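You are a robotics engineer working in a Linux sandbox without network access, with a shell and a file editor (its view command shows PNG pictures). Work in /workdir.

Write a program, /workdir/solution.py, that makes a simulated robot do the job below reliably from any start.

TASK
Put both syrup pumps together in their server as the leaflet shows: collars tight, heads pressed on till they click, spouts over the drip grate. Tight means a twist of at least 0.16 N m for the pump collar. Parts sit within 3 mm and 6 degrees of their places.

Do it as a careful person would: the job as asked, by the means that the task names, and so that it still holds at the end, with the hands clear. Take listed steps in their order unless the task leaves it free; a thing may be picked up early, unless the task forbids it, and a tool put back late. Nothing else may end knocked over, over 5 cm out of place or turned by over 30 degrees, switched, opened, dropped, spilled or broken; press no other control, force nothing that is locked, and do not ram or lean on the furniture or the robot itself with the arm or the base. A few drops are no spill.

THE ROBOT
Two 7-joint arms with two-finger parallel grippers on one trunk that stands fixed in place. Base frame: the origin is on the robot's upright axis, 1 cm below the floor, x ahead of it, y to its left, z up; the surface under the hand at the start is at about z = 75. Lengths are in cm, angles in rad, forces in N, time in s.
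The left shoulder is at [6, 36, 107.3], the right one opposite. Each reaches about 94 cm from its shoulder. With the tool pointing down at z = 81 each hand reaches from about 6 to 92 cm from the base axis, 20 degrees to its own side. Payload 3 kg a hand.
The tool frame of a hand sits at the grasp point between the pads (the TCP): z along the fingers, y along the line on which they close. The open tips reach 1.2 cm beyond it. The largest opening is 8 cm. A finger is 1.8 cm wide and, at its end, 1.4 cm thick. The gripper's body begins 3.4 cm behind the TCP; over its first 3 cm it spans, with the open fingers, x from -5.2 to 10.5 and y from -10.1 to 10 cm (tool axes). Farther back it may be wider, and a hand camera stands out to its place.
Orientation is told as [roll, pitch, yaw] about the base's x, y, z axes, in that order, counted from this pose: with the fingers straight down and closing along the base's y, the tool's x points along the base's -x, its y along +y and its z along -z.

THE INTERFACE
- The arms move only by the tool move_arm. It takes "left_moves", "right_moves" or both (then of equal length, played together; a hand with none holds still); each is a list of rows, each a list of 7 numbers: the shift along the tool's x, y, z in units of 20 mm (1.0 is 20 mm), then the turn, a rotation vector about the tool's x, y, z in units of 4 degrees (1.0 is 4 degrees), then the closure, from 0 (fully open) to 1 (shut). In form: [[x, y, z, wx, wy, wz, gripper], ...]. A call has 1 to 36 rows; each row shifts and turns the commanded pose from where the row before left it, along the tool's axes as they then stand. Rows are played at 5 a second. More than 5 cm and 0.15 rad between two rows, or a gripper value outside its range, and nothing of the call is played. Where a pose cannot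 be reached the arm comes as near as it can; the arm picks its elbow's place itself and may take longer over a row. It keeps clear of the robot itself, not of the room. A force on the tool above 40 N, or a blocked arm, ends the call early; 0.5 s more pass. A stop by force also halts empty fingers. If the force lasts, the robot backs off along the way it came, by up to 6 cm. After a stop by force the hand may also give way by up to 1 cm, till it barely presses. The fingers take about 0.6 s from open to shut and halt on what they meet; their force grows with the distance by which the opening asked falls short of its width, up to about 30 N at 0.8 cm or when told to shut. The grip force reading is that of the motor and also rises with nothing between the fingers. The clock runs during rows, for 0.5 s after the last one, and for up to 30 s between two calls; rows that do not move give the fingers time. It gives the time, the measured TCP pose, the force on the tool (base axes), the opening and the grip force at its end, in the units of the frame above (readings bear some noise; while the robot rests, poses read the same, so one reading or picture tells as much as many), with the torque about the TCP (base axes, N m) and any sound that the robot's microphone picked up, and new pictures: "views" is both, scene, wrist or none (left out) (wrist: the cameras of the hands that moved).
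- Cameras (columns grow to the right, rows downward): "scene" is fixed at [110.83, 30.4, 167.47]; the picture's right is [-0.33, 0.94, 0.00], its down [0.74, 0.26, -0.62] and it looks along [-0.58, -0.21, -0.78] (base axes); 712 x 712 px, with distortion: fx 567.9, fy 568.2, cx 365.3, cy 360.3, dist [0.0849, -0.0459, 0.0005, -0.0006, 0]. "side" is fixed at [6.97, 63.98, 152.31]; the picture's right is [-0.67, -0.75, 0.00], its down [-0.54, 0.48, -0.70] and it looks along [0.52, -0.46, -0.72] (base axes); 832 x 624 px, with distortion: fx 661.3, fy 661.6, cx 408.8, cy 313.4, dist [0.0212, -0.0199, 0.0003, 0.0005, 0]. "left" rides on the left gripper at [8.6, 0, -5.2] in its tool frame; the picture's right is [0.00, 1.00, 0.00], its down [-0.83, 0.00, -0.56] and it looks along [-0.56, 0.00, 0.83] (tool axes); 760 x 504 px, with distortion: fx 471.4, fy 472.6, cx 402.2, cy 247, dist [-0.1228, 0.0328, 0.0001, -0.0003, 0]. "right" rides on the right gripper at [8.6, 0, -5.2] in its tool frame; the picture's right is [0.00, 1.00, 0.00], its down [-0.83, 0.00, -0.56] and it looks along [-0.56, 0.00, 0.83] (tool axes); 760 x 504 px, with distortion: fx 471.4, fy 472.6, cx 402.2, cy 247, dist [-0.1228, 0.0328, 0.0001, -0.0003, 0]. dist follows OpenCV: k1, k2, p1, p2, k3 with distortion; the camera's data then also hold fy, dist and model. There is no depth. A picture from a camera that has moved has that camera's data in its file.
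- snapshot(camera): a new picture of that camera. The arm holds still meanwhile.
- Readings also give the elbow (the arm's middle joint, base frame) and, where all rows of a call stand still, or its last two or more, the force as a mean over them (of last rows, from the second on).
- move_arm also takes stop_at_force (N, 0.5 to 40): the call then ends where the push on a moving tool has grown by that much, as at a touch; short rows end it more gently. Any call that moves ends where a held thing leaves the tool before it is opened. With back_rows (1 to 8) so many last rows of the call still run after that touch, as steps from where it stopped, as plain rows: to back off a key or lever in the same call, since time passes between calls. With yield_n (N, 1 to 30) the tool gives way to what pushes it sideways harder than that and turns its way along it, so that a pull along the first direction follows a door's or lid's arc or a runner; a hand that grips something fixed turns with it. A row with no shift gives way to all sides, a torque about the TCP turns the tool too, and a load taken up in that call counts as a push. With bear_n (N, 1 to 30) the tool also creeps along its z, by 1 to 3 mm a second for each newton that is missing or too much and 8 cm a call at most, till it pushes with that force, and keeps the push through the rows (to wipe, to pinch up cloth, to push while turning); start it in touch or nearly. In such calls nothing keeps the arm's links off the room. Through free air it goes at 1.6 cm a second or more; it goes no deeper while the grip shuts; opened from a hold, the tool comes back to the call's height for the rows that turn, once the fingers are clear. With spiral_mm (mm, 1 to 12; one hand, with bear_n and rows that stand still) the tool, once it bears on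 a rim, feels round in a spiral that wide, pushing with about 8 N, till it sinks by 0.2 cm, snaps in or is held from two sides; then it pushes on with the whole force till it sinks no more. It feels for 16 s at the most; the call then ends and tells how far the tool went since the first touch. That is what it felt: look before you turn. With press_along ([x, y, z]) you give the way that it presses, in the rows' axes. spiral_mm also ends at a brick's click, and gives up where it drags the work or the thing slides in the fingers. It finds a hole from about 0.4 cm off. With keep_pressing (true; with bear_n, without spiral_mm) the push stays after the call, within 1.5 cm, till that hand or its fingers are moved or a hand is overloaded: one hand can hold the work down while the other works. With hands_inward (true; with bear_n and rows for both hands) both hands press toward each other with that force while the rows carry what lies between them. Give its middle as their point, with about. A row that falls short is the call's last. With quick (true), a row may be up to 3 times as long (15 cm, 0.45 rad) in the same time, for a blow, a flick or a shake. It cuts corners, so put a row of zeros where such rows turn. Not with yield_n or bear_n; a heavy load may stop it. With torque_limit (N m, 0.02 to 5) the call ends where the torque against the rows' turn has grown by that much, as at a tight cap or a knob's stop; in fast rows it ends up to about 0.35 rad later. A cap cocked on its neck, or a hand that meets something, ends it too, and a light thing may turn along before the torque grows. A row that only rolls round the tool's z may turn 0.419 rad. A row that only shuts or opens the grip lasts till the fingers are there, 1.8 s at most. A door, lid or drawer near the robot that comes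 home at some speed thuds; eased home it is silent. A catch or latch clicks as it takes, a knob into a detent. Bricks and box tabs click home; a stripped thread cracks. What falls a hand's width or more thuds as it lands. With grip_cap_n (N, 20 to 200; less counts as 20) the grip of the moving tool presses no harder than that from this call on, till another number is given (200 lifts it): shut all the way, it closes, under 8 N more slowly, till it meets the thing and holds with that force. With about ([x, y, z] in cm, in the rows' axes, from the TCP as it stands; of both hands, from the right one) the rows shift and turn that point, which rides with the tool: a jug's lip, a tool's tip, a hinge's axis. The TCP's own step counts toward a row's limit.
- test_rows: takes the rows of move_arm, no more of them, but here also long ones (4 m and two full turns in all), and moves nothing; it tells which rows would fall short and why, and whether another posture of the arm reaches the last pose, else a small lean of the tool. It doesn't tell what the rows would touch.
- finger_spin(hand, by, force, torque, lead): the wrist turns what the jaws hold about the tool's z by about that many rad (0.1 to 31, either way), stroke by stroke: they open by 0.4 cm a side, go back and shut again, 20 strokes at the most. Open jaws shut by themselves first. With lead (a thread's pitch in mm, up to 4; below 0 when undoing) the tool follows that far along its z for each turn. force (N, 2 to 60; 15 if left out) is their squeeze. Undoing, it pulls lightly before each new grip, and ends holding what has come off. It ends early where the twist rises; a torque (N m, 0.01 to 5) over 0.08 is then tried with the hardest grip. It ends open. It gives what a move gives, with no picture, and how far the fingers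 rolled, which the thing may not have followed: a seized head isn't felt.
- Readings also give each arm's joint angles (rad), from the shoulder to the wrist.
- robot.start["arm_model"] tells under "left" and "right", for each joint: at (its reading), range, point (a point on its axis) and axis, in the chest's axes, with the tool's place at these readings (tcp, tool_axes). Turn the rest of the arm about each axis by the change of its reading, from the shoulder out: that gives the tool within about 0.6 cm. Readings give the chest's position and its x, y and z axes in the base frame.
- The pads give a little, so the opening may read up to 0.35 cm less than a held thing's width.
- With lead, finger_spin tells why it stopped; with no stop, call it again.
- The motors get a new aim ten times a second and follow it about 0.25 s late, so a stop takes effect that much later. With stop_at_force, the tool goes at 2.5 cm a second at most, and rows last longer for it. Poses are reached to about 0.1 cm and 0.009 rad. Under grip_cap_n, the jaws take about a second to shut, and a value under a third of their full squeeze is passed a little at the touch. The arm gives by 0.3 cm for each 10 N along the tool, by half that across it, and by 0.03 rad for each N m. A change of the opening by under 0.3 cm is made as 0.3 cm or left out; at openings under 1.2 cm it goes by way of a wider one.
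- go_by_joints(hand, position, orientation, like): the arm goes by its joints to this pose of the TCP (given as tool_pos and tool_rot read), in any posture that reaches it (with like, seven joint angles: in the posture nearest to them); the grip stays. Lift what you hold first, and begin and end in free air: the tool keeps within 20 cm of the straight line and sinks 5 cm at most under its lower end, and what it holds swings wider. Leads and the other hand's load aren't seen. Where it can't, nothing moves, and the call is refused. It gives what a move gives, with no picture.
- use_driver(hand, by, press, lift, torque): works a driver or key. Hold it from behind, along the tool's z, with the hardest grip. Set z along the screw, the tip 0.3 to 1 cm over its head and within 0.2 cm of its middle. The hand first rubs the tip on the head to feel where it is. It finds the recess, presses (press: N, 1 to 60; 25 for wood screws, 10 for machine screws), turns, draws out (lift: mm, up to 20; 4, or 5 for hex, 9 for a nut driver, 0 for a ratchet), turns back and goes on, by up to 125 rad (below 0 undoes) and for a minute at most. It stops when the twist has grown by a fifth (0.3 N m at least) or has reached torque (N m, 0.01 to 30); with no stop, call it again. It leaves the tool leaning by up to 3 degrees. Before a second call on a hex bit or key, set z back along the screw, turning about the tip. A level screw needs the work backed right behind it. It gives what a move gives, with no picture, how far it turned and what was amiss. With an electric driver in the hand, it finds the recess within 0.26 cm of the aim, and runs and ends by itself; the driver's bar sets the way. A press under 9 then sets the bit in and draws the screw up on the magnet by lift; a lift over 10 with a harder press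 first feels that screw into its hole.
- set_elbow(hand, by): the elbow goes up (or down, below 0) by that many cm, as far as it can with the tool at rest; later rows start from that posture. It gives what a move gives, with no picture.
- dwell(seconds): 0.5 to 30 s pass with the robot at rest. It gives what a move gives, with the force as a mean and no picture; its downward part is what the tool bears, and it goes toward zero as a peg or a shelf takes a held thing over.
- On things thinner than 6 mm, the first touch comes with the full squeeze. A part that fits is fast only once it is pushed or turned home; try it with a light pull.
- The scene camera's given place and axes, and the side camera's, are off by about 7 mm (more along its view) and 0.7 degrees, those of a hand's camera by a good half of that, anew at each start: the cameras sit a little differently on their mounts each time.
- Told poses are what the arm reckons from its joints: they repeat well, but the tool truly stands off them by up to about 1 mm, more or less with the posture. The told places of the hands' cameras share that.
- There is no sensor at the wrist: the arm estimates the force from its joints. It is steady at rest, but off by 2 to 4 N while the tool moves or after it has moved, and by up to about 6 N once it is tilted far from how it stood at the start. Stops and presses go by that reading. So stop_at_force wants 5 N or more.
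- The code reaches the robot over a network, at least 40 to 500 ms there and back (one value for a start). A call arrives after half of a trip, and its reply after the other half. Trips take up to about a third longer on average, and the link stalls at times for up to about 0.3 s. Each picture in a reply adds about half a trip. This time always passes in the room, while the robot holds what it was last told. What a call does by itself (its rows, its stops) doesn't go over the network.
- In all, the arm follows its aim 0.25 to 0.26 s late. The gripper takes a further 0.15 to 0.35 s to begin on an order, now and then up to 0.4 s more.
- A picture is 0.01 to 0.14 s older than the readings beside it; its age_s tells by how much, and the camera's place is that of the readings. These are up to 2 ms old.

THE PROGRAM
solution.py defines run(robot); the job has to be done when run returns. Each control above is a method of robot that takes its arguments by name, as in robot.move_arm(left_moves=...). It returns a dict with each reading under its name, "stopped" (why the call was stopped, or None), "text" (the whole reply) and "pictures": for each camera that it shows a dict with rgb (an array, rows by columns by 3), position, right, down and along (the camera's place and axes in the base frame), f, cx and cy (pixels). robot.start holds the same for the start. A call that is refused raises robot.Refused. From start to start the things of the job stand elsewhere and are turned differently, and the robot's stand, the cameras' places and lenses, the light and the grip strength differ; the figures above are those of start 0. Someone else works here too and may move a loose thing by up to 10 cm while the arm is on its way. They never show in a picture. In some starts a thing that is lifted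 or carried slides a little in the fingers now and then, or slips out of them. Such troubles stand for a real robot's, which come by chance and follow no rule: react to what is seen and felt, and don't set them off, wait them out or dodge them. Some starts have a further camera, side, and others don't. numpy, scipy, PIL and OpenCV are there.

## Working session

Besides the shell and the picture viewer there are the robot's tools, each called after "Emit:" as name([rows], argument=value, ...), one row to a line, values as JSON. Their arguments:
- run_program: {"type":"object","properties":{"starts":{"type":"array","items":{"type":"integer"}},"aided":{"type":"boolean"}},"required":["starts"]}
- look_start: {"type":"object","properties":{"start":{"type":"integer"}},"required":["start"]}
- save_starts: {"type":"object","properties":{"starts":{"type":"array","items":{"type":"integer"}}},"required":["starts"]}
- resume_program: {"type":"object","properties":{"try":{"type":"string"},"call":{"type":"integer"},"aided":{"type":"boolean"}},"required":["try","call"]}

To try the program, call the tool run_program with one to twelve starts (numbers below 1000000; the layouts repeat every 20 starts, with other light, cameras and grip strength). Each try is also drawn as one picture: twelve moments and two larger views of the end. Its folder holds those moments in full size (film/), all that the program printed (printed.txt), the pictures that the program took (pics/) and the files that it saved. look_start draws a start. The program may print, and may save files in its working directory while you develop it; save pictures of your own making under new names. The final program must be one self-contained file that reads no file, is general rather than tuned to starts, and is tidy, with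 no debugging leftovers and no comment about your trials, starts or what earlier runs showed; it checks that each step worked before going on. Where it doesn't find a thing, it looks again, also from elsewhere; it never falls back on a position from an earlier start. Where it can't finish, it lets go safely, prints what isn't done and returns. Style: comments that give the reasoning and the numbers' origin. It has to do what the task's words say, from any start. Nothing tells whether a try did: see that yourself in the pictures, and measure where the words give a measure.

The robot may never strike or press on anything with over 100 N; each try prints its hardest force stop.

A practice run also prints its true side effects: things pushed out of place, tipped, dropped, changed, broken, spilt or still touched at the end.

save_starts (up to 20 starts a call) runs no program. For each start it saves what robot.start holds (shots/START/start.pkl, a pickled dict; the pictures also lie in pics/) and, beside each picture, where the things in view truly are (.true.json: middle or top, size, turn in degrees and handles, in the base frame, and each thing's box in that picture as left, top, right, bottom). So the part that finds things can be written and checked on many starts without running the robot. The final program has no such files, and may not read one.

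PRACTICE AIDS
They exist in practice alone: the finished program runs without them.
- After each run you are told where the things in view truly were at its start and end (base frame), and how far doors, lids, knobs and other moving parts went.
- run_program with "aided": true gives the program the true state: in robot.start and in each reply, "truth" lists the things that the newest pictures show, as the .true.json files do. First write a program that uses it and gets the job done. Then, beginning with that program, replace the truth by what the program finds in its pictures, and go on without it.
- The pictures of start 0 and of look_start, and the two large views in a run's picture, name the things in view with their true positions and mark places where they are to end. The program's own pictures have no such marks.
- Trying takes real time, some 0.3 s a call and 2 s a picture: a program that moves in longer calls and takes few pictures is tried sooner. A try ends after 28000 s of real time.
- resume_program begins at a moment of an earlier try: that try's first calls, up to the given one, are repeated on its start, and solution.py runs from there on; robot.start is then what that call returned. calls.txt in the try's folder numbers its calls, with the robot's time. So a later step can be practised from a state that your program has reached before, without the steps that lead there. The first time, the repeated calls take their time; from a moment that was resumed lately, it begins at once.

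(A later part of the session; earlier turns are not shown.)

```bash
cd /workdir && ls && wc -l src/*.py && cat src/a_head.py src/b_models.py
```

```text
cal0.pkl
camlib.py
data
dev
dl.py
lib.py
mont.py
par.sh
pics
runs
shots
solution.py
src
start0
t1.py
t2.py
t3.py
t4.py
t5.py
t6.py
t7.py
truth.py
v
   95 src/a_head.py
  253 src/b_models.py
  426 src/c_vision.py
   51 src/d_space.py
  166 src/e_arm.py
  991 total
"""Puts both syrup pumps together in their server, in the order of the leaflet:
grate, barrels, balls, springs, plungers, collars, heads.

Every thing is a small model of boxes, cylinders and balls. The same models are
fitted to the hand cameras' pictures and drawn into a height map, against which
every grip and path is planned. Lengths are in cm, angles in rad, forces in N.
"""
import itertools
from dataclasses import dataclass
from functools import cached_property

import cv2
import numpy as np
from scipy import ndimage
from scipy.spatial.transform import Rotation


class Failed(Exception):
    """A step did not work; the text says what was seen or felt."""


# --------------------------------------------------------------------- poses

X, Y, Z = np.eye(3)
# The tool's axes at zero roll, pitch and yaw.
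FINGERS_DOWN = np.diag([-1.0, 1.0, -1.0, 1.0])


def shift(x=0.0, y=0.0, z=0.0):
    pose = np.eye(4)
    pose[:3, 3] = x, y, z
    return pose


def turn(vector):
    pose = np.eye(4)
    pose[:3, :3] = Rotation.from_rotvec(vector).as_matrix()
    return pose


def inverse(pose):
    return np.linalg.inv(pose)


def apply(pose, points):
    """Points moved by one pose, or by each of a stack of poses."""
    return points @ np.swapaxes(pose[..., :3, :3], -1, -2) + pose[..., None, :3, 3]


def rotation_vector(pose):
    return Rotation.from_matrix(pose[..., :3, :3]).as_rotvec()


def norm(vectors):
    return np.linalg.norm(vectors, axis=-1)


def unit(vectors):
    return vectors / (norm(vectors)[..., None] + 1e-12)


def wrap(angle, period=2 * np.pi):
    return (angle + period / 2) % period - period / 2


def tool_pose(position, yaw, lean=0.0):
    """A positive lean brings the wrist out along the yaw and the camera up."""
    return shift(*position) @ turn(Z * yaw) @ turn(Y * lean) @ FINGERS_DOWN


def raised(pose, height):
    return shift(z=height) @ pose


def straight(start, end, step, angle_step=0.13):
    """Evenly spaced poses after start, up to end."""
    move = end[:3, 3] - start[:3, 3]
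    spin = rotation_vector(inverse(start) @ end)
    count = int(np.ceil(max(norm(move) / step, norm(spin) / angle_step, 1)))
    return [shift(*move * f) @ start @ turn(spin * f) for f in np.arange(1, count + 1) / count]


def spaced(low, high, step):
    return np.linspace(low, high, int(np.ceil((high - low) / step - 1e-9)) + 1)


def lattice(*axes):
    return np.stack(np.meshgrid(*axes, indexing="ij"), -1)


def circle(count):
    angles = np.arange(count) * 2 * np.pi / count
    return np.c_[np.cos(angles), np.sin(angles), np.zeros(count)]


# -------------------------------------------------------------------- models

(TABLE, WHITE, BLACK, STEEL, MIRROR, HOLE, SHADE, RED, LABEL, BLUE, PEG, COIL, SHINE, PAPER, FOOD,
 FLOOR, ROBOT) = range(17)


class Solid:
    """A convex body about the origin of its frame; faces across z have the material `cap`."""

    def __init__(self, frame, half, cap, side=None):
        self.frame, self.half = frame, np.array(half, float)
        self.cap, self.side = cap, cap if side is None else side
        self.corners = lattice(*[(-h, h) for h in self.half]).reshape(-1, 3)

    def slab(self, axis, origin, rays):
        slope = np.where(abs(rays[:, axis]) < 1e-9, 1e-9, rays[:, axis])
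        middle, half = -origin[..., axis] / slope, self.half[axis] / abs(slope)
        return middle - half, middle + half

    def round_span(self, origin, rays):
        a, b = (rays ** 2).sum(-1) + 1e-12, (rays * origin).sum(-1)
        square = b * b - a * ((origin ** 2).sum(-1) - self.half[0] ** 2)
        root = np.where(square > 0, np.sqrt(abs(square)), -np.inf)
        return (-b - root) / a, (-b + root) / a

    def hit(self, origin, rays):
        """How far along each ray the body begins (inf for a miss), and its material there."""
        side_in, side_out = self.side_span(origin, rays)
        cap_in, cap_out = self.slab(2, origin, rays)
        enter = np.maximum(side_in, cap_in)
        met = (enter < np.minimum(side_out, cap_out)) & (enter > 0)
        return np.where(met, enter, np.inf), np.where(cap_in > side_in, self.cap, self.side)


class Box(Solid):
    def side_span(self, origin, rays):
        (x_in, x_out), (y_in, y_out) = self.slab(0, origin, rays), self.slab(1, origin, rays)
        return np.maximum(x_in, y_in), np.minimum(x_out, y_out)

    def edges(self, eye, step):
        """Points on the lines that can show as edges, and their directions."""
        points, directions = [], []
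        for axis in range(3):
            count = int(2 * self.half[axis] / step)
            axes = [(-h, h) if h > 0.02 else (h,) for h in self.half]
            axes[axis] = (np.arange(count) - (count - 1) / 2) * step
            points.append(lattice(*axes).reshape(-1, 3))
            directions.append(np.tile(np.eye(3)[axis], (len(points[-1]), 1)))
        return np.vstack(points), np.vstack(directions)

    def skin(self, step):
        points = lattice(*[spaced(-h, h, step) for h in self.half]).reshape(-1, 3)
        return points[(abs(points) > self.half - 1e-6).any(1)]


class Cylinder(Solid):
    def side_span(self, origin, rays):
        return self.round_span(origin[..., :2], rays[:, :2])

    def rim(self, step):
        return circle(max(12, int(2 * np.pi * self.half[0] / step)))

    def edges(self, eye, step):
        radius, _, half = self.half
        rim = self.rim(step)
        ends = (-half, half) if half > 0.02 else (half,)
        points = [rim * radius + Z * end for end in ends]
        directions = [np.cross(Z, rim) for _ in ends]
        if norm(eye[:2]) > radius:
            count = int(2 * half / step)
            line = np.outer((np.arange(count) - (count - 1) / 2) * step, Z)
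            for sign in (-1, 1):
                angle = np.arctan2(eye[1], eye[0]) + sign * np.arccos(radius / norm(eye[:2]))
                points.append(line + radius * np.array([np.cos(angle), np.sin(angle), 0]))
                directions.append(np.tile(Z, (count, 1)))
        return np.vstack(points), np.vstack(directions)

    def skin(self, step):
        radius, _, half = self.half
        rim = self.rim(step) * radius
        return np.vstack([rim + Z * z for z in spaced(-half, half, step)]
                         + [rim[::2] / 2 + Z * z for z in (-half, half)])


class Ball(Solid):
    def side_span(self, origin, rays):
        return self.round_span(origin, rays)

    def edges(self, eye, step):
        across = unit(np.cross(eye, X + 0.1 * Y))
        rim = circle(16) @ [across, np.cross(unit(eye), across), unit(eye)]
        return rim * self.half[0], np.cross(unit(eye), rim)

    def skin(self, step):
        return unit(Box.skin(self, step)) * self.half[0]


def box(x, y, z, cap, side=None, frame=np.eye(4)):
    spans = np.array([x, y, z], float)
    return Box(frame @ shift(*spans.mean(1)), np.ptp(spans, axis=1) / 2, cap, side)


def cylinder(radius, low, high, cap, side=None, frame=np.eye(4)):
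    return Cylinder(frame @ shift(z=(low + high) / 2), (radius, radius, (high - low) / 2),
                    cap, side)


# All sizes are measured on the parts themselves. Each frame has its origin under the part
# as it stands upright. The server's front, and so the spouts, face its -y. Holes are drawn
# as thin dark patches. Steel that faces up mirrors the bright ceiling (STEEL), upright steel
# mirrors the table (MIRROR).
TABLE_DEPTH = 70
WELLS = ((-5.6, 3.7), (5.6, 3.7))
SERVER_TOP = 11.2
RECESS_Y, RECESS_FLOOR, TRAY_RIM = -5.9, 0.9, 1.6
SHAPES = {
    "server": [box((-11.8, 11.8), (-2.3, 9.7), (0, SERVER_TOP), STEEL, MIRROR),
               box((-11.8, 11.8), (-9.7, -2.3), (0, TRAY_RIM), BLACK),
               box((-11.0, 11.0), (-2.32, -2.3), (2.7, 10.3), LABEL)]
    + [box((x - 3.8, x + 3.8), (y - 3.8, y + 3.8), (SERVER_TOP, SERVER_TOP + 0.01), HOLE)
       for x, y in WELLS],
    "grate": [box((-10, 10), (-2.8, 2.8), (0, 1.8), STEEL, MIRROR)],
    "barrel": [cylinder(2.7, 0, 0.4, WHITE), cylinder(1.7, 0.4, 11.6, WHITE),
               box((-3.65, 3.65), (-3.65, 3.65), (8.7, 9.45), BLACK),
               box((-4.4, 4.4), (-4.4, 4.4), (9.45, 9.8), BLACK),
               cylinder(1.25, 11.6, 11.61, SHADE)],
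    # Of the 1.6 cm ball only the part that mirrors the ceiling stands out. By the law of
    # reflection that looks like a ball of 0.7 times its size, 0.37 radii above its middle.
    "ball": [Ball(shift(z=1.09), (0.56, 0.56, 0.56), SHINE)],
    "spring": [cylinder(1.12, 0, 4.5, COIL)],
    "plunger": [cylinder(1.2, 0, 2.8, WHITE), cylinder(0.7, 2.8, 8.65, MIRROR),
                cylinder(0.6, 8.65, 8.8, STEEL)],
    "collar": [cylinder(2.3, 0, 2.2, STEEL, MIRROR), cylinder(0.75, 2.2, 2.21, HOLE),
               cylinder(1.8, -0.01, 0, MIRROR)],
    "head": [cylinder(1.7, 0, 2.8, RED),
             cylinder(0.46, 1.5, 9.6, RED, frame=shift(z=1.8) @ turn(X * np.pi / 2)),
             cylinder(0.45, 0, 1.8, RED, frame=shift(y=-9.55))],
    "board": [box((-8, 8), (-10, 10), (0, 0.8), BLUE)]
    + [cylinder(radius, 0.8, top, BLUE, PEG, shift(x, y)) for x in (-4, 4)
       for y, radius, top in ((6.8, 1.65, 1.6), (-0.2, 0.75, 2.0), (-6.8, 0.9, 1.1))],
    "leaflet": [box((-21, 21), (0, 30.5), (-0.03, 0), PAPER,
                    frame=shift(y=-9.6, z=0.1) @ turn(X * np.pi / 3)),
                box((-21, 21), (-9.5, 9.65), (0, 0.03), PAPER)],
    "waffle": [box((-4.1, 4.1), (-2.75, 2.75), (0, 2.2), FOOD),
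               box((0.2, 3.7), (-2.3, 2.3), (2.2, 2.21), PAPER)],
    "cup": [cylinder(2.7, 0, 3.4, FOOD)],
    # Whatever shows past the table's near, far and left edge, from its near left corner.
    "floor": [box(x, y, (-0.01, 0), FLOOR) for x, y in (
        ((-150, 0), (-250, 0)), ((TABLE_DEPTH, 250), (-250, 0)), ((-150, 250), (0, 150)))],
}
# How many there are of each, in the order of the search: large and plain things first.
COUNTS = {"board": 1, "server": 1, "leaflet": 2, "grate": 1, "barrel": 2, "head": 2, "cup": 1,
          "waffle": 1, "collar": 2, "plunger": 2, "spring": 2, "ball": 2}
SHARP_EDGED = ("board", "server", "grate", "barrel", "collar")

# The hand in the tool's frame, measured on pictures of one hand taken by the other: body,
# the block on its back, camera, camera strut, wrist.
PALM = 3.45
FINGER_TIP = 1.2
HAND = [box((-2.0, 2.0), (-10.2, 10.2), (-6.0, -PALM), ROBOT),
        box((-2.7, 2.7), (-10.4, 10.4), (-15.0, -6.0), ROBOT),
        box((-5.2, -2.0), (-1.6, 1.6), (-8.2, -4.5), ROBOT),
        box((-1.35, 1.35), (-1.35, 1.35), (-2.6, 0), ROBOT,
            frame=shift(8.65, 0, -5.3) @ turn(Y * -0.596)),
        box((2.7, 8.5), (-0.5, 0.5), (-9.8, -7.2), ROBOT),
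        cylinder(4.6, -29.0, -11.0, WHITE)]
# The camera's frame (picture right, picture down, view) in the tool's frame, as told.
CAMERA = shift(8.68, 0, -5.2) @ turn(Y * -0.597) @ turn(Z * np.pi / 2)


def fingers(gap, margin=0.0):
    """The finger's end and its knuckle on either side of this opening."""
    frames = [turn(Z * angle) @ shift(y=gap / 2) for angle in (0, np.pi)]
    return [Box(solid.frame, solid.half + margin, ROBOT) for frame in frames for solid in (
        box((-0.9, 0.9), (0, 1.45), (-0.8, FINGER_TIP), ROBOT, frame=frame),
        box((-1.05, 1.05), (0.9, 2.7), (-PALM, -0.8), ROBOT, frame=frame))]


@dataclass(eq=False)
class Thing:
    kind: str
    pose: np.ndarray
    solids: list = None
    fitted: bool = False  # True once a part sits in the server

    def __post_init__(self):
        self.solids = self.solids or SHAPES[self.kind]

    @property
    def position(self):
        return self.pose[:3, 3]

    @cached_property
    def bounds(self):
        corners = np.vstack([apply(s.frame, s.corners) for s in self.solids])
        return np.array([corners.min(0), corners.max(0)])

    @property
    def middle(self):
        return apply(self.pose, self.bounds).mean(0)

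    @cached_property
    def radius(self):
        return norm(np.ptp(self.bounds, axis=0)) / 2


def skin(solids, step):
    return np.vstack([apply(solid.frame, solid.skin(step)) for solid in solids])


def cast(things, origin, rays):
    """For each unit ray: distance, material and index of the first thing that it meets."""
    depth = np.full(len(rays), np.inf)
    material, owner = np.full(len(rays), TABLE), np.full(len(rays), -1)
    origin = np.broadcast_to(origin, rays.shape)
    for index, thing in enumerate(things):
        offset = thing.middle - origin
        miss = np.einsum("ij,ij->i", offset, offset) - np.einsum("ij,ij->i", offset, rays) ** 2
        close = np.flatnonzero(miss < thing.radius ** 2)
        if len(close) == 0:
            continue
        starts, ways = origin[close], rays[close]
        for solid in thing.solids:
            frame = thing.pose @ solid.frame
            axes = frame[:3, :3]
            distance, face = solid.hit((starts - frame[:3, 3]) @ axes, ways @ axes)
            nearer = distance < depth[close]
            won = close[nearer]
            depth[won], material[won], owner[won] = distance[nearer], face[nearer], index
    return depth, material, owner




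def lying(kind, tilt):
    """The part tipped about its x axis and set down on the ground, its middle over the origin."""
    tipped = Thing(kind, turn(X * tilt))
    lowest = apply(tipped.pose, skin(tipped.solids, 0.2))[:, 2].min()
    return shift(*-tipped.middle[:2], -lowest) @ tipped.pose


# The ways a thing can rest, each with the turn about the vertical after which it looks the
# same (0 for a round thing). The tilts follow from the widths of the two ends.
UPRIGHT = np.eye(4)
RESTS = {kind: [(UPRIGHT, 2 * np.pi)] for kind in SHAPES} | {
    "grate": [(UPRIGHT, np.pi)],
    "barrel": [(UPRIGHT, np.pi / 2), (lying("barrel", 1.39), 2 * np.pi)],
    "ball": [(UPRIGHT, 0)],
    "spring": [(UPRIGHT, 0), (lying("spring", np.pi / 2), np.pi)],
    "plunger": [(UPRIGHT, 0), (lying("plunger", 1.655), 2 * np.pi)],
    "collar": [(UPRIGHT, 0)],
    "cup": [(UPRIGHT, 0)],
}
```

```bash
cd /workdir && cat src/c_vision.py
```

```text
# ------------------------------------------------------------------ pictures

# A pixel is described by four logarithmic figures, each less that of the table in the same
# camera, so that exposure and colour cast drop out: light, warmth (red over blue), redness
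# (red over green, beyond what goes with the warmth) and fine detail. Anything grey is 0.24
# cooler than the brown table. The ranges hold nine tenths of each material's pixels.
ANY = (-9, 9)
GREY, PLAIN = (-0.31, -0.16), (-0.04, 0.04)
LOOKS = {
    TABLE: ((-0.8, 0.2), (-0.05, 0.14), PLAIN, ANY),
    WHITE: ((0.0, 9), (-0.3, -0.09), PLAIN, ANY),
    BLACK: ((-9, -0.05), GREY, PLAIN, ANY),
    STEEL: ((0.1, 9), GREY, PLAIN, ANY),
    MIRROR: ((-0.8, 0.7), (-0.5, 0.12), PLAIN, ANY),
    HOLE: ((-9, 0.0), (-0.35, -0.1), PLAIN, ANY),
    SHADE: ((-9, 0.15), (-0.3, -0.1), PLAIN, ANY),
    RED: (ANY, (0.25, 9), (0.2, 9), ANY),
    LABEL: (ANY, (0.0, 9), (0.1, 9), ANY),
    BLUE: (ANY, (-0.8, -0.53), (-0.08, 0.04), ANY),
    PEG: ((-9, 0.1), (-0.9, -0.53), (-0.08, 0.04), (0.03, 9)),
    COIL: (ANY, (-0.42, -0.12), PLAIN, (0.06, 9)),
    SHINE: ((0.1, 9), (-0.48, -0.12), PLAIN, (0.04, 9)),
    PAPER: ((0.15, 9), (-0.25, -0.12), PLAIN, ANY),
    FOOD: (ANY, ANY, (-9, -0.12), ANY),
    FLOOR: (ANY, ANY, ANY, ANY),
    ROBOT: (ANY, ANY, ANY, ANY),
}
LOOK_LOW, LOOK_HIGH = np.array([LOOKS[key] for key in sorted(LOOKS)], np.float32).transpose(2, 0, 1)
LOOK_SPREAD = np.array([0.17, 0.045, 0.05, 0.02], np.float32)


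def looks_like(colours, material):
    """From 1 inside the material's ranges to 0 far outside them."""
    excess = np.maximum(LOOK_LOW[material] - colours, colours - LOOK_HIGH[material])
    excess = np.maximum(excess, 0) / LOOK_SPREAD
    return np.exp(-0.5 * np.einsum("...i,...i", excess, excess))


def sample(image, pixels):
    return cv2.remap(image, pixels.astype(np.float32), None, cv2.INTER_LINEAR,
                     borderMode=cv2.BORDER_REPLICATE)


class Camera:
    """A hand's camera: its lens, how it truly sits on its mount, and how it sees the table."""

    def __init__(self, picture, tool):
        self.focal = np.array([picture["f"], picture.get("fy", picture["f"])])
        self.centre = np.array([picture["cx"], picture["cy"]])
        self.distortion = np.array(picture.get("dist", np.zeros(5)), float)
        self.size = np.array(picture["rgb"].shape[1::-1])
        self.mount = inverse(tool) @ told_pose(picture)
        self.error = np.eye(4)
        self.table_colour = np.zeros(4, np.float32)

    def bend(self, x, y):
        k1, k2, p1, p2, k3 = self.distortion
        square = x * x + y * y
        gain = 1 + square * (k1 + square * (k2 + square * k3))
        return np.stack([x * gain + 2 * p1 * x * y + p2 * (square + 2 * x * x),
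                         y * gain + 2 * p2 * x * y + p1 * (square + 2 * y * y)], -1)

    def pixels(self, points):
        depth = np.maximum(points[..., 2], 0.5)
        return self.bend(points[..., 0] / depth, points[..., 1] / depth) * self.focal + self.centre

    def rays(self, pixels):
        bent = flat = (pixels - self.centre) / self.focal
        for _ in range(6):
            flat = flat + bent - self.bend(*flat.T)
        return unit(np.c_[flat, np.ones(len(flat))])

    @cached_property
    def grid(self):
        """Every second pixel, as a picture, and their rays."""
        pixels = lattice(*[np.arange(0, n, Search.STRIDE) for n in self.size]).swapaxes(0, 1)
        return pixels, self.rays(pixels.reshape(-1, 2))


def told_pose(picture):
    axes = np.transpose([picture["right"], picture["down"], picture["along"]])
    return shift(*picture["position"]) @ turn(rotation_vector(axes))


class View:
    """One picture with the pose of the camera and of the fingers in it."""

    def __init__(self, picture, camera, gap):
        self.rgb, self.camera, self.told = picture["rgb"], camera, told_pose(picture)
        self.tool = self.told @ inverse(camera.mount)
        self.fingers = Thing("fingers", self.tool, fingers(gap, 0.2))
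        self.figures = {}

    @property
    def pose(self):
        return self.told @ self.camera.error

    @property
    def eye(self):
        return self.pose[:3, 3]

    def pixels(self, points):
        return self.camera.pixels(apply(inverse(self.pose), points))

    def rays(self, pixels):
        return self.camera.rays(pixels) @ self.pose[:3, :3].T

    def shows(self, pixels, border=2):
        return ((pixels > border) & (pixels < self.camera.size - 1 - border)).all(-1)

    def may_show(self, thing):
        x, y, z = apply(inverse(self.pose), thing.middle)[0]
        # The picture spans about 45 degrees to either side and 32 degrees up and down.
        return max(abs(x) - z, abs(y) - 0.62 * z) < 1.2 * thing.radius

    def colours(self, pixels, blur=1):
        """The four figures of LOOKS at these pixels."""
        if blur not in self.figures:
            def smooth(image, sigma):
                return cv2.GaussianBlur(image, None, sigma * blur)

            rgb = self.rgb.astype(np.float32) + 8  # keeps the grain of black pixels small
            red, green, blue = cv2.split(np.log(smooth(rgb, 1.2)))
            light = np.log(smooth(rgb.mean(-1), 0.7))
            detail = smooth(abs(light - smooth(light, 2.0)), 2.0)
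            self.figures[blur] = cv2.merge(
                [light, red - blue, red - green - 0.55 * (red - blue), detail])
        return sample(self.figures[blur], pixels) - self.camera.table_colour


class Outline:
    """The edges that a thing should show in one view, and the steps in the picture near them."""

    def __init__(self, thing, view, world, reach):
        self.thing, self.view = thing, view
        pixel_size = norm(thing.middle - view.eye) / view.camera.focal[0]
        step = max(4 * pixel_size, thing.radius / 30)
        # A spring's coils and a ball's highlights only merge into an outline at 1 mm a pixel.
        self.blur = max(1, round(0.1 / pixel_size)) if thing.kind in ("spring", "ball") else 1
        points, ahead = [], []
        for solid in thing.solids:
            frame = thing.pose @ solid.frame
            local, directions = solid.edges(apply(inverse(frame), view.eye)[0], step)
            points.append(apply(frame, local))
            ahead.append(apply(frame, local + 0.01 * directions))
        points, ahead = np.vstack(points), np.vstack(ahead)
        shown = view.shows(view.pixels(points), 6)
        points, pixels = points[shown], view.pixels(points[shown])
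        normals = unit(view.pixels(ahead[shown]) - pixels)[:, ::-1] * (1, -1)
        rays = np.vstack([unit(points - view.eye), view.rays(pixels - 0.4 * normals),
                          view.rays(pixels + 0.4 * normals)])
        depth, material, _ = (found.reshape(3, -1)
                              for found in cast([*world, view.fingers], view.eye, rays))
        real = ((depth[0] > norm(points - view.eye) - 0.1) & (material[1] != material[2])
                & (material != ROBOT).all(0))
        self.points, self.pixels, self.normals = points[real], pixels[real], normals[real]
        self.sides = material[1:, real]
        if real.any():
            # Pixels across the edge for each cm that its point moves along x, y and z.
            moved = view.pixels(self.points[:, None] + 0.01 * np.eye(3)) - self.pixels[:, None]
            self.rates = np.einsum("nij,nj->ni", moved, self.normals) / 0.01 / self.blur
            self.scale = norm(self.rates)
            self.find_steps(int(reach * self.scale.max()) + 6)

    def find_steps(self, length):
        """Weighs each step across the edge by its height and by the colours on its two sides."""
        offsets = np.arange(-length, length + 1)
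        across = self.blur * offsets[:, None] * self.normals[:, None]
        colours = self.view.colours(self.pixels[:, None] + across, self.blur)
        light = np.exp(colours[..., 0])
        # In units of what the table's own mottling gives from one pixel to the next.
        slope = np.hypot(np.gradient(light, axis=1) / light.mean(1, keepdims=True) / 0.008,
                         norm(np.gradient(colours[..., 1:3], axis=1)) / 0.006)
        before, peak, after = slope[:, 2:-4], slope[:, 3:-3], slope[:, 4:-2]
        fits = (looks_like(colours[:, :-6], self.sides[0][:, None])
                * looks_like(colours[:, 6:], self.sides[1][:, None]))
        self.weights = (((peak > before) & (peak >= after)) * peak ** 2 / (peak ** 2 + 16)
                        * (0.1 + 0.9 * fits))
        self.offsets = offsets[3:-3] + np.clip(
            (after - before) / (2 * abs(2 * peak - before - after) + 1e-6), -0.5, 0.5)

    def match(self, moved, window):
        """Where each edge point is drawn to, how firmly, and the width of its window in pixels."""
        width = np.maximum(window * self.scale, 1.0)
        pull = self.weights * np.exp(-0.5 * ((self.offsets - moved[:, None]) / width[:, None]) ** 2)
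        share = pull ** 2 + 1e-12
        return (share * self.offsets).sum(1) / share.sum(1), pull.max(1), width

    def rates_about(self, centre, axes):
        """The edges' movement for shifts along, and turns about, these axes through the centre."""
        return np.c_[self.rates @ axes, np.cross(self.points - centre, self.rates) @ axes]


# How far a pose may be off before the fit, as shifts along and turns about x, y and z.
ON_THE_TABLE = (0.5, 0.5, 0, 0, 0, 0.1)
ON_THE_MOUNT = (0.4, 0.4, 0.4, 0.007, 0.007, 0.007)


class Scene:
    """What is known of the table and of the things on it."""

    def __init__(self):
        self.table = 74.2  # a first guess from the robot's description; calibrate() measures it
        self.doubt = 0.4  # how far the cameras may be off, until then
        self.corner = None  # the frame at the table's near left corner
        self.things = []

    def all(self, *kinds):
        return [thing for thing in self.things if thing.kind in kinds]

    def without(self, *things):
        return [thing for thing in self.things if thing not in things]

    def ground(self, points):
        """The height of table or drying board under the points."""
        height = np.full(points.shape[:-1], self.table)
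        for board in self.all("board"):
            plate = board.solids[0].half
            local = (points[..., :2] - board.position[:2]) @ board.pose[:2, :2]
            height = height + 2 * plate[2] * (abs(local) < plate[:2]).all(-1)
        return height

    def inside_border(self, points):
        """How far the points lie inside the table's edge."""
        ahead, left = np.moveaxis((points[..., :2] - self.corner[:2, 3]) @ self.corner[:2, :2], -1, 0)
        return np.minimum(np.minimum(ahead, TABLE_DEPTH - ahead), -left)

    def find_table(self, views):
        """Takes the table's colour from the middle of the work area, and its edge from that."""
        cells = lattice(np.arange(5.0, 125), np.arange(-85.0, 85), [self.table])[:, :, 0]
        middle = (abs(cells[..., :2] - (55, 0)) < (18, 50)).all(-1)
        pixels = {view: view.pixels(cells) for view in views}
        for camera in {view.camera for view in views}:
            camera.table_colour += np.median(np.vstack(
                [view.colours(pixels[view])[view.shows(pixels[view]) & middle]
                 for view in views if view.camera is camera]), 0)
        seen = sum(view.shows(pixels[view]) for view in views)
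        brown = sum(view.shows(pixels[view]) * looks_like(view.colours(pixels[view]), TABLE)
                    for view in views)
        evidence = ((brown - 0.4 * seen) / (seen + 0.5)).ravel()
        cells, best = cells.reshape(-1, 3), -np.inf
        for yaw in np.arange(-0.5, 0.5, 0.01):
            axes = turn(Z * yaw)[:2, :2]
            ahead, left = np.rint(cells[:, :2] @ axes).astype(int).T + 200
            near = np.convolve(np.bincount(ahead, evidence), np.ones(TABLE_DEPTH), "valid").argmax()
            band = (ahead >= near) & (ahead < near + TABLE_DEPTH)
            sums = np.bincount(left[band], evidence[band]).cumsum()
            if sums.max() > best:
                best = sums.max()
                self.corner = turn(Z * yaw) @ shift(near - 200, sums.argmax() - 200)
        self.things = [Thing("floor", raised(self.corner, self.table))]

    def calibrate(self, views):
        """Fits the cameras' mounts and the table's height to the large things in the views."""
        self.find_table(views)
        search = Search(self, views)
        for kind in ("board", "server", "leaflet", "grate", "barrel"):
            search.find(kind, COUNTS[kind])
        self.doubt = 0.04
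        for reach in (1.5, 0.5):
            self.fit(self.all(*SHARP_EDGED), views, reach, calibrate=True)
        self.things = self.all("floor")
        self.find_missing(views)
        self.fit(self.all(*SHARP_EDGED), views, 0.4, calibrate=True)

    def find_missing(self, views):
        search = Search(self, views)
        for kind, count in COUNTS.items():
            if len(self.all(kind)) < count:
                search.find(kind, count - len(self.all(kind)))

    def fit(self, things, views, reach, freedom=ON_THE_TABLE, axes=np.eye(3), calibrate=False):
        """Moves the things, from up to `reach` off, until their edges lie on the pictures' edges.

        With calibrate, the cameras' mounts and the table's height are fitted along with them.
        Returns the share of the expected edges that the pictures bear out.
        """
        world = self.without(*things) + things
        cameras = list({view.camera: None for view in views}) if calibrate else []
        block = {owner: slice(6 * k, 6 * k + 6) for k, owner in enumerate(things + cameras)}
        count = 6 * len(block) + 1
        for span in (reach, reach / 3):
            outlines = [Outline(thing, view, world, span) for thing in things for view in views
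                        if view.may_show(thing)]
            rates = {line: np.zeros((len(line.points), count))
                     for line in outlines if len(line.points)}
            if not rates:
                return 0.0
            for line, rate in rates.items():
                view = line.view
                rate[:, block[line.thing]] = line.rates_about(line.thing.middle, axes) * freedom
                if calibrate:
                    rate[:, block[view.camera]] = (-line.rates_about(view.eye, view.pose[:3, :3])
                                                   * ON_THE_MOUNT)
                    rate[:, -1] = line.rates[:, 2]
            change = np.zeros(count)
            for window in np.geomspace(span * 0.7, max(span / 8, self.doubt), 7):
                normal, drive = np.eye(count), np.zeros(count)
                for line, rate in rates.items():
                    target, firmness, width = line.match(rate @ change, window)
                    weighted = rate.T * firmness / width ** 2
                    normal += weighted @ rate
                    drive += weighted @ target
                change = np.linalg.solve(normal, drive)
            for thing in things:
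                move, spin = (change[block[thing]] * freedom).reshape(2, 3) @ axes.T
                about = shift(*thing.middle)
                thing.pose = shift(*move) @ about @ turn(spin) @ inverse(about) @ thing.pose
            for camera in cameras:
                move, spin = (change[block[camera]] * ON_THE_MOUNT).reshape(2, 3)
                camera.error = camera.error @ shift(*move) @ turn(spin)
            self.table += change[-1]
            for thing in world:
                thing.pose = raised(thing.pose, change[-1])
        support = np.concatenate([line.match(rate @ change, self.doubt + 0.04)[1]
                                  for line, rate in rates.items()])
        return support.sum() / (len(support) + 3)


class Search:
    """Looks for things in what the known things leave unexplained in a set of views."""

    STRIDE = 2

    def __init__(self, scene, views, centre=(64, -15), half=(46, 85)):
        self.scene, self.views, self.centre, self.half = scene, views, centre, half
        self.rays, self.colours, self.depth, self.material = {}, {}, {}, {}
        for view in views:
            pixels, rays = view.camera.grid
            self.rays[view] = rays @ view.pose[:3, :3].T
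            self.colours[view] = view.colours(pixels)
            self.depth[view] = np.full(pixels.shape[:2], 999, np.float32)
            self.material[view] = np.full(pixels.shape[:2], TABLE)
            self.explain([*scene.things, view.fingers], view)

    def explain(self, things, view):
        depth, material, _ = (found.reshape(self.depth[view].shape) for found in cast(
            [thing for thing in things if view.may_show(thing)], view.eye, self.rays[view]))
        nearer = depth < self.depth[view]
        self.depth[view][nearer], self.material[view][nearer] = depth[nearer], material[nearer]

    def gain(self, view, material):
        """For each pixel: how much better the material fits than what is known there, how much
        that counts, and the known depth. Only the table and the board are plain enough to
        count in full."""
        colours, known = self.colours[view], self.material[view]
        known = np.select([known == TABLE, np.isin(known, (BLUE, PEG))], [TABLE, BLUE], FLOOR)
        weight = np.where(known == FLOOR, 0.3, 1).astype(np.float32)
        return cv2.merge([(looks_like(colours, material) - looks_like(colours, known)) * weight,
                          weight, self.depth[view]])

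    @staticmethod
    def template(thing):
        """Surface points, with their materials, as often as they show from above."""
        random = np.random.default_rng(0)
        aims = apply(thing.pose, random.uniform(*thing.bounds, (1500, 3)))
        rays = unit(np.c_[random.uniform(-0.6, 0.6, (1500, 2)), -np.ones(1500)])
        depth, material, _ = cast([thing], aims - 60 * rays, rays)
        hits = np.flatnonzero(np.isfinite(depth))[:160]
        return aims[hits] + (depth[hits, None] - 60) * rays[hits], material[hits]

    def evidence(self, points, material, gains):
        """How much better the material explains what the views show at these points."""
        total, seen = 0.0, 0.7
        for view in self.views:
            if (view, material) not in gains:
                gains[view, material] = self.gain(view, material)
            pixels = view.pixels(points)
            gain, weight, depth = cv2.split(sample(gains[view, material], pixels / self.STRIDE))
            visible = view.shows(pixels) & (depth > norm(points - view.eye))
            total, seen = total + gain * visible, seen + weight * visible
        return total / seen

    def candidates(self, model, period, count):
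        """The best places and turns for a thing that rests as the model does."""
        step = max(0.4, model.radius / 13)
        points, materials = self.template(model)
        margin = int(norm(points[:, :2]).max() / step) + 1
        counts = (np.array(self.half) / step).astype(int)
        cells = self.centre + step * lattice(*[np.arange(-n, n + 1) for n in counts + margin])
        ground, gains = self.scene.ground(cells), {}
        keys = list(zip(np.rint(points[:, 2] / (2.5 * step) - 0.01) * 2.5 * step, materials))
        layers = {key: self.evidence(np.dstack([cells, ground + key[0]]), key[1], gains)
                  for key in set(keys)}
        poses = [turn(Z * yaw) for yaw in np.arange(0, period + 1e-6, 1.5 / margin)]
        scores = np.zeros((len(poses), *2 * counts + 1), np.float32)
        for score, pose in zip(scores, poses):
            corners = np.rint(apply(pose, points)[:, :2] / step).astype(int) + margin
            for (i, j), key in zip(corners, keys):
                score += layers[key][i:i + score.shape[0], j:j + score.shape[1]] / len(keys)
        # A thing stands out from its surroundings; a spot on something larger does not.
        around = (1, 4 * margin + 1, 4 * margin + 1)
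        scores -= 1.5 * ndimage.uniform_filter(scores.clip(0), around, mode="constant")
        best_nearby = ndimage.maximum_filter(scores, 7, mode=("wrap", "nearest", "nearest"))
        peaks = np.argwhere((scores == best_nearby) & (scores > 0.03))
        for k, i, j in sorted(peaks, key=lambda peak: -scores[tuple(peak)])[:count]:
            cell = i + margin, j + margin
            pose = shift(*cells[cell], ground[cell]) @ poses[k] @ model.pose
            yield scores[k, i, j], Thing(model.kind, pose, model.solids)

    def find(self, kind, count=1, solids=None):
        """Adds up to `count` things of this kind to the scene, and returns them."""
        rated, found = [], []
        for rest, period in RESTS[kind]:
            for score, thing in self.candidates(Thing(kind, rest, solids), period, count + 4):
                reach = 0.5 + thing.radius / 12 + 2 * self.scene.doubt
                rated.append((score, self.scene.fit([thing], self.views, reach), thing))
        self.rated = rated
        for score, support, thing in sorted(rated, key=lambda entry: -entry[0] * entry[1]):
            apart = all(norm(thing.middle - other.middle) > 1.5
                        and norm(thing.position - other.position) > 1.5 for other in found)
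            if len(found) < count and apart and is_convincing(kind, score, support):
                found.append(thing)
        self.scene.things += found
        for view in self.views:
            self.explain(found, view)
        return found


def is_convincing(kind, score, support):
    """True things show 0.5 to 0.8 of their edges, and chance patterns about 0.3."""
    if kind in ("waffle", "cup"):
        return score > 0.2  # their soft shapes are known by colour alone
    return support > 0.36 and (kind == "leaflet" or score * support > 0.08)
```

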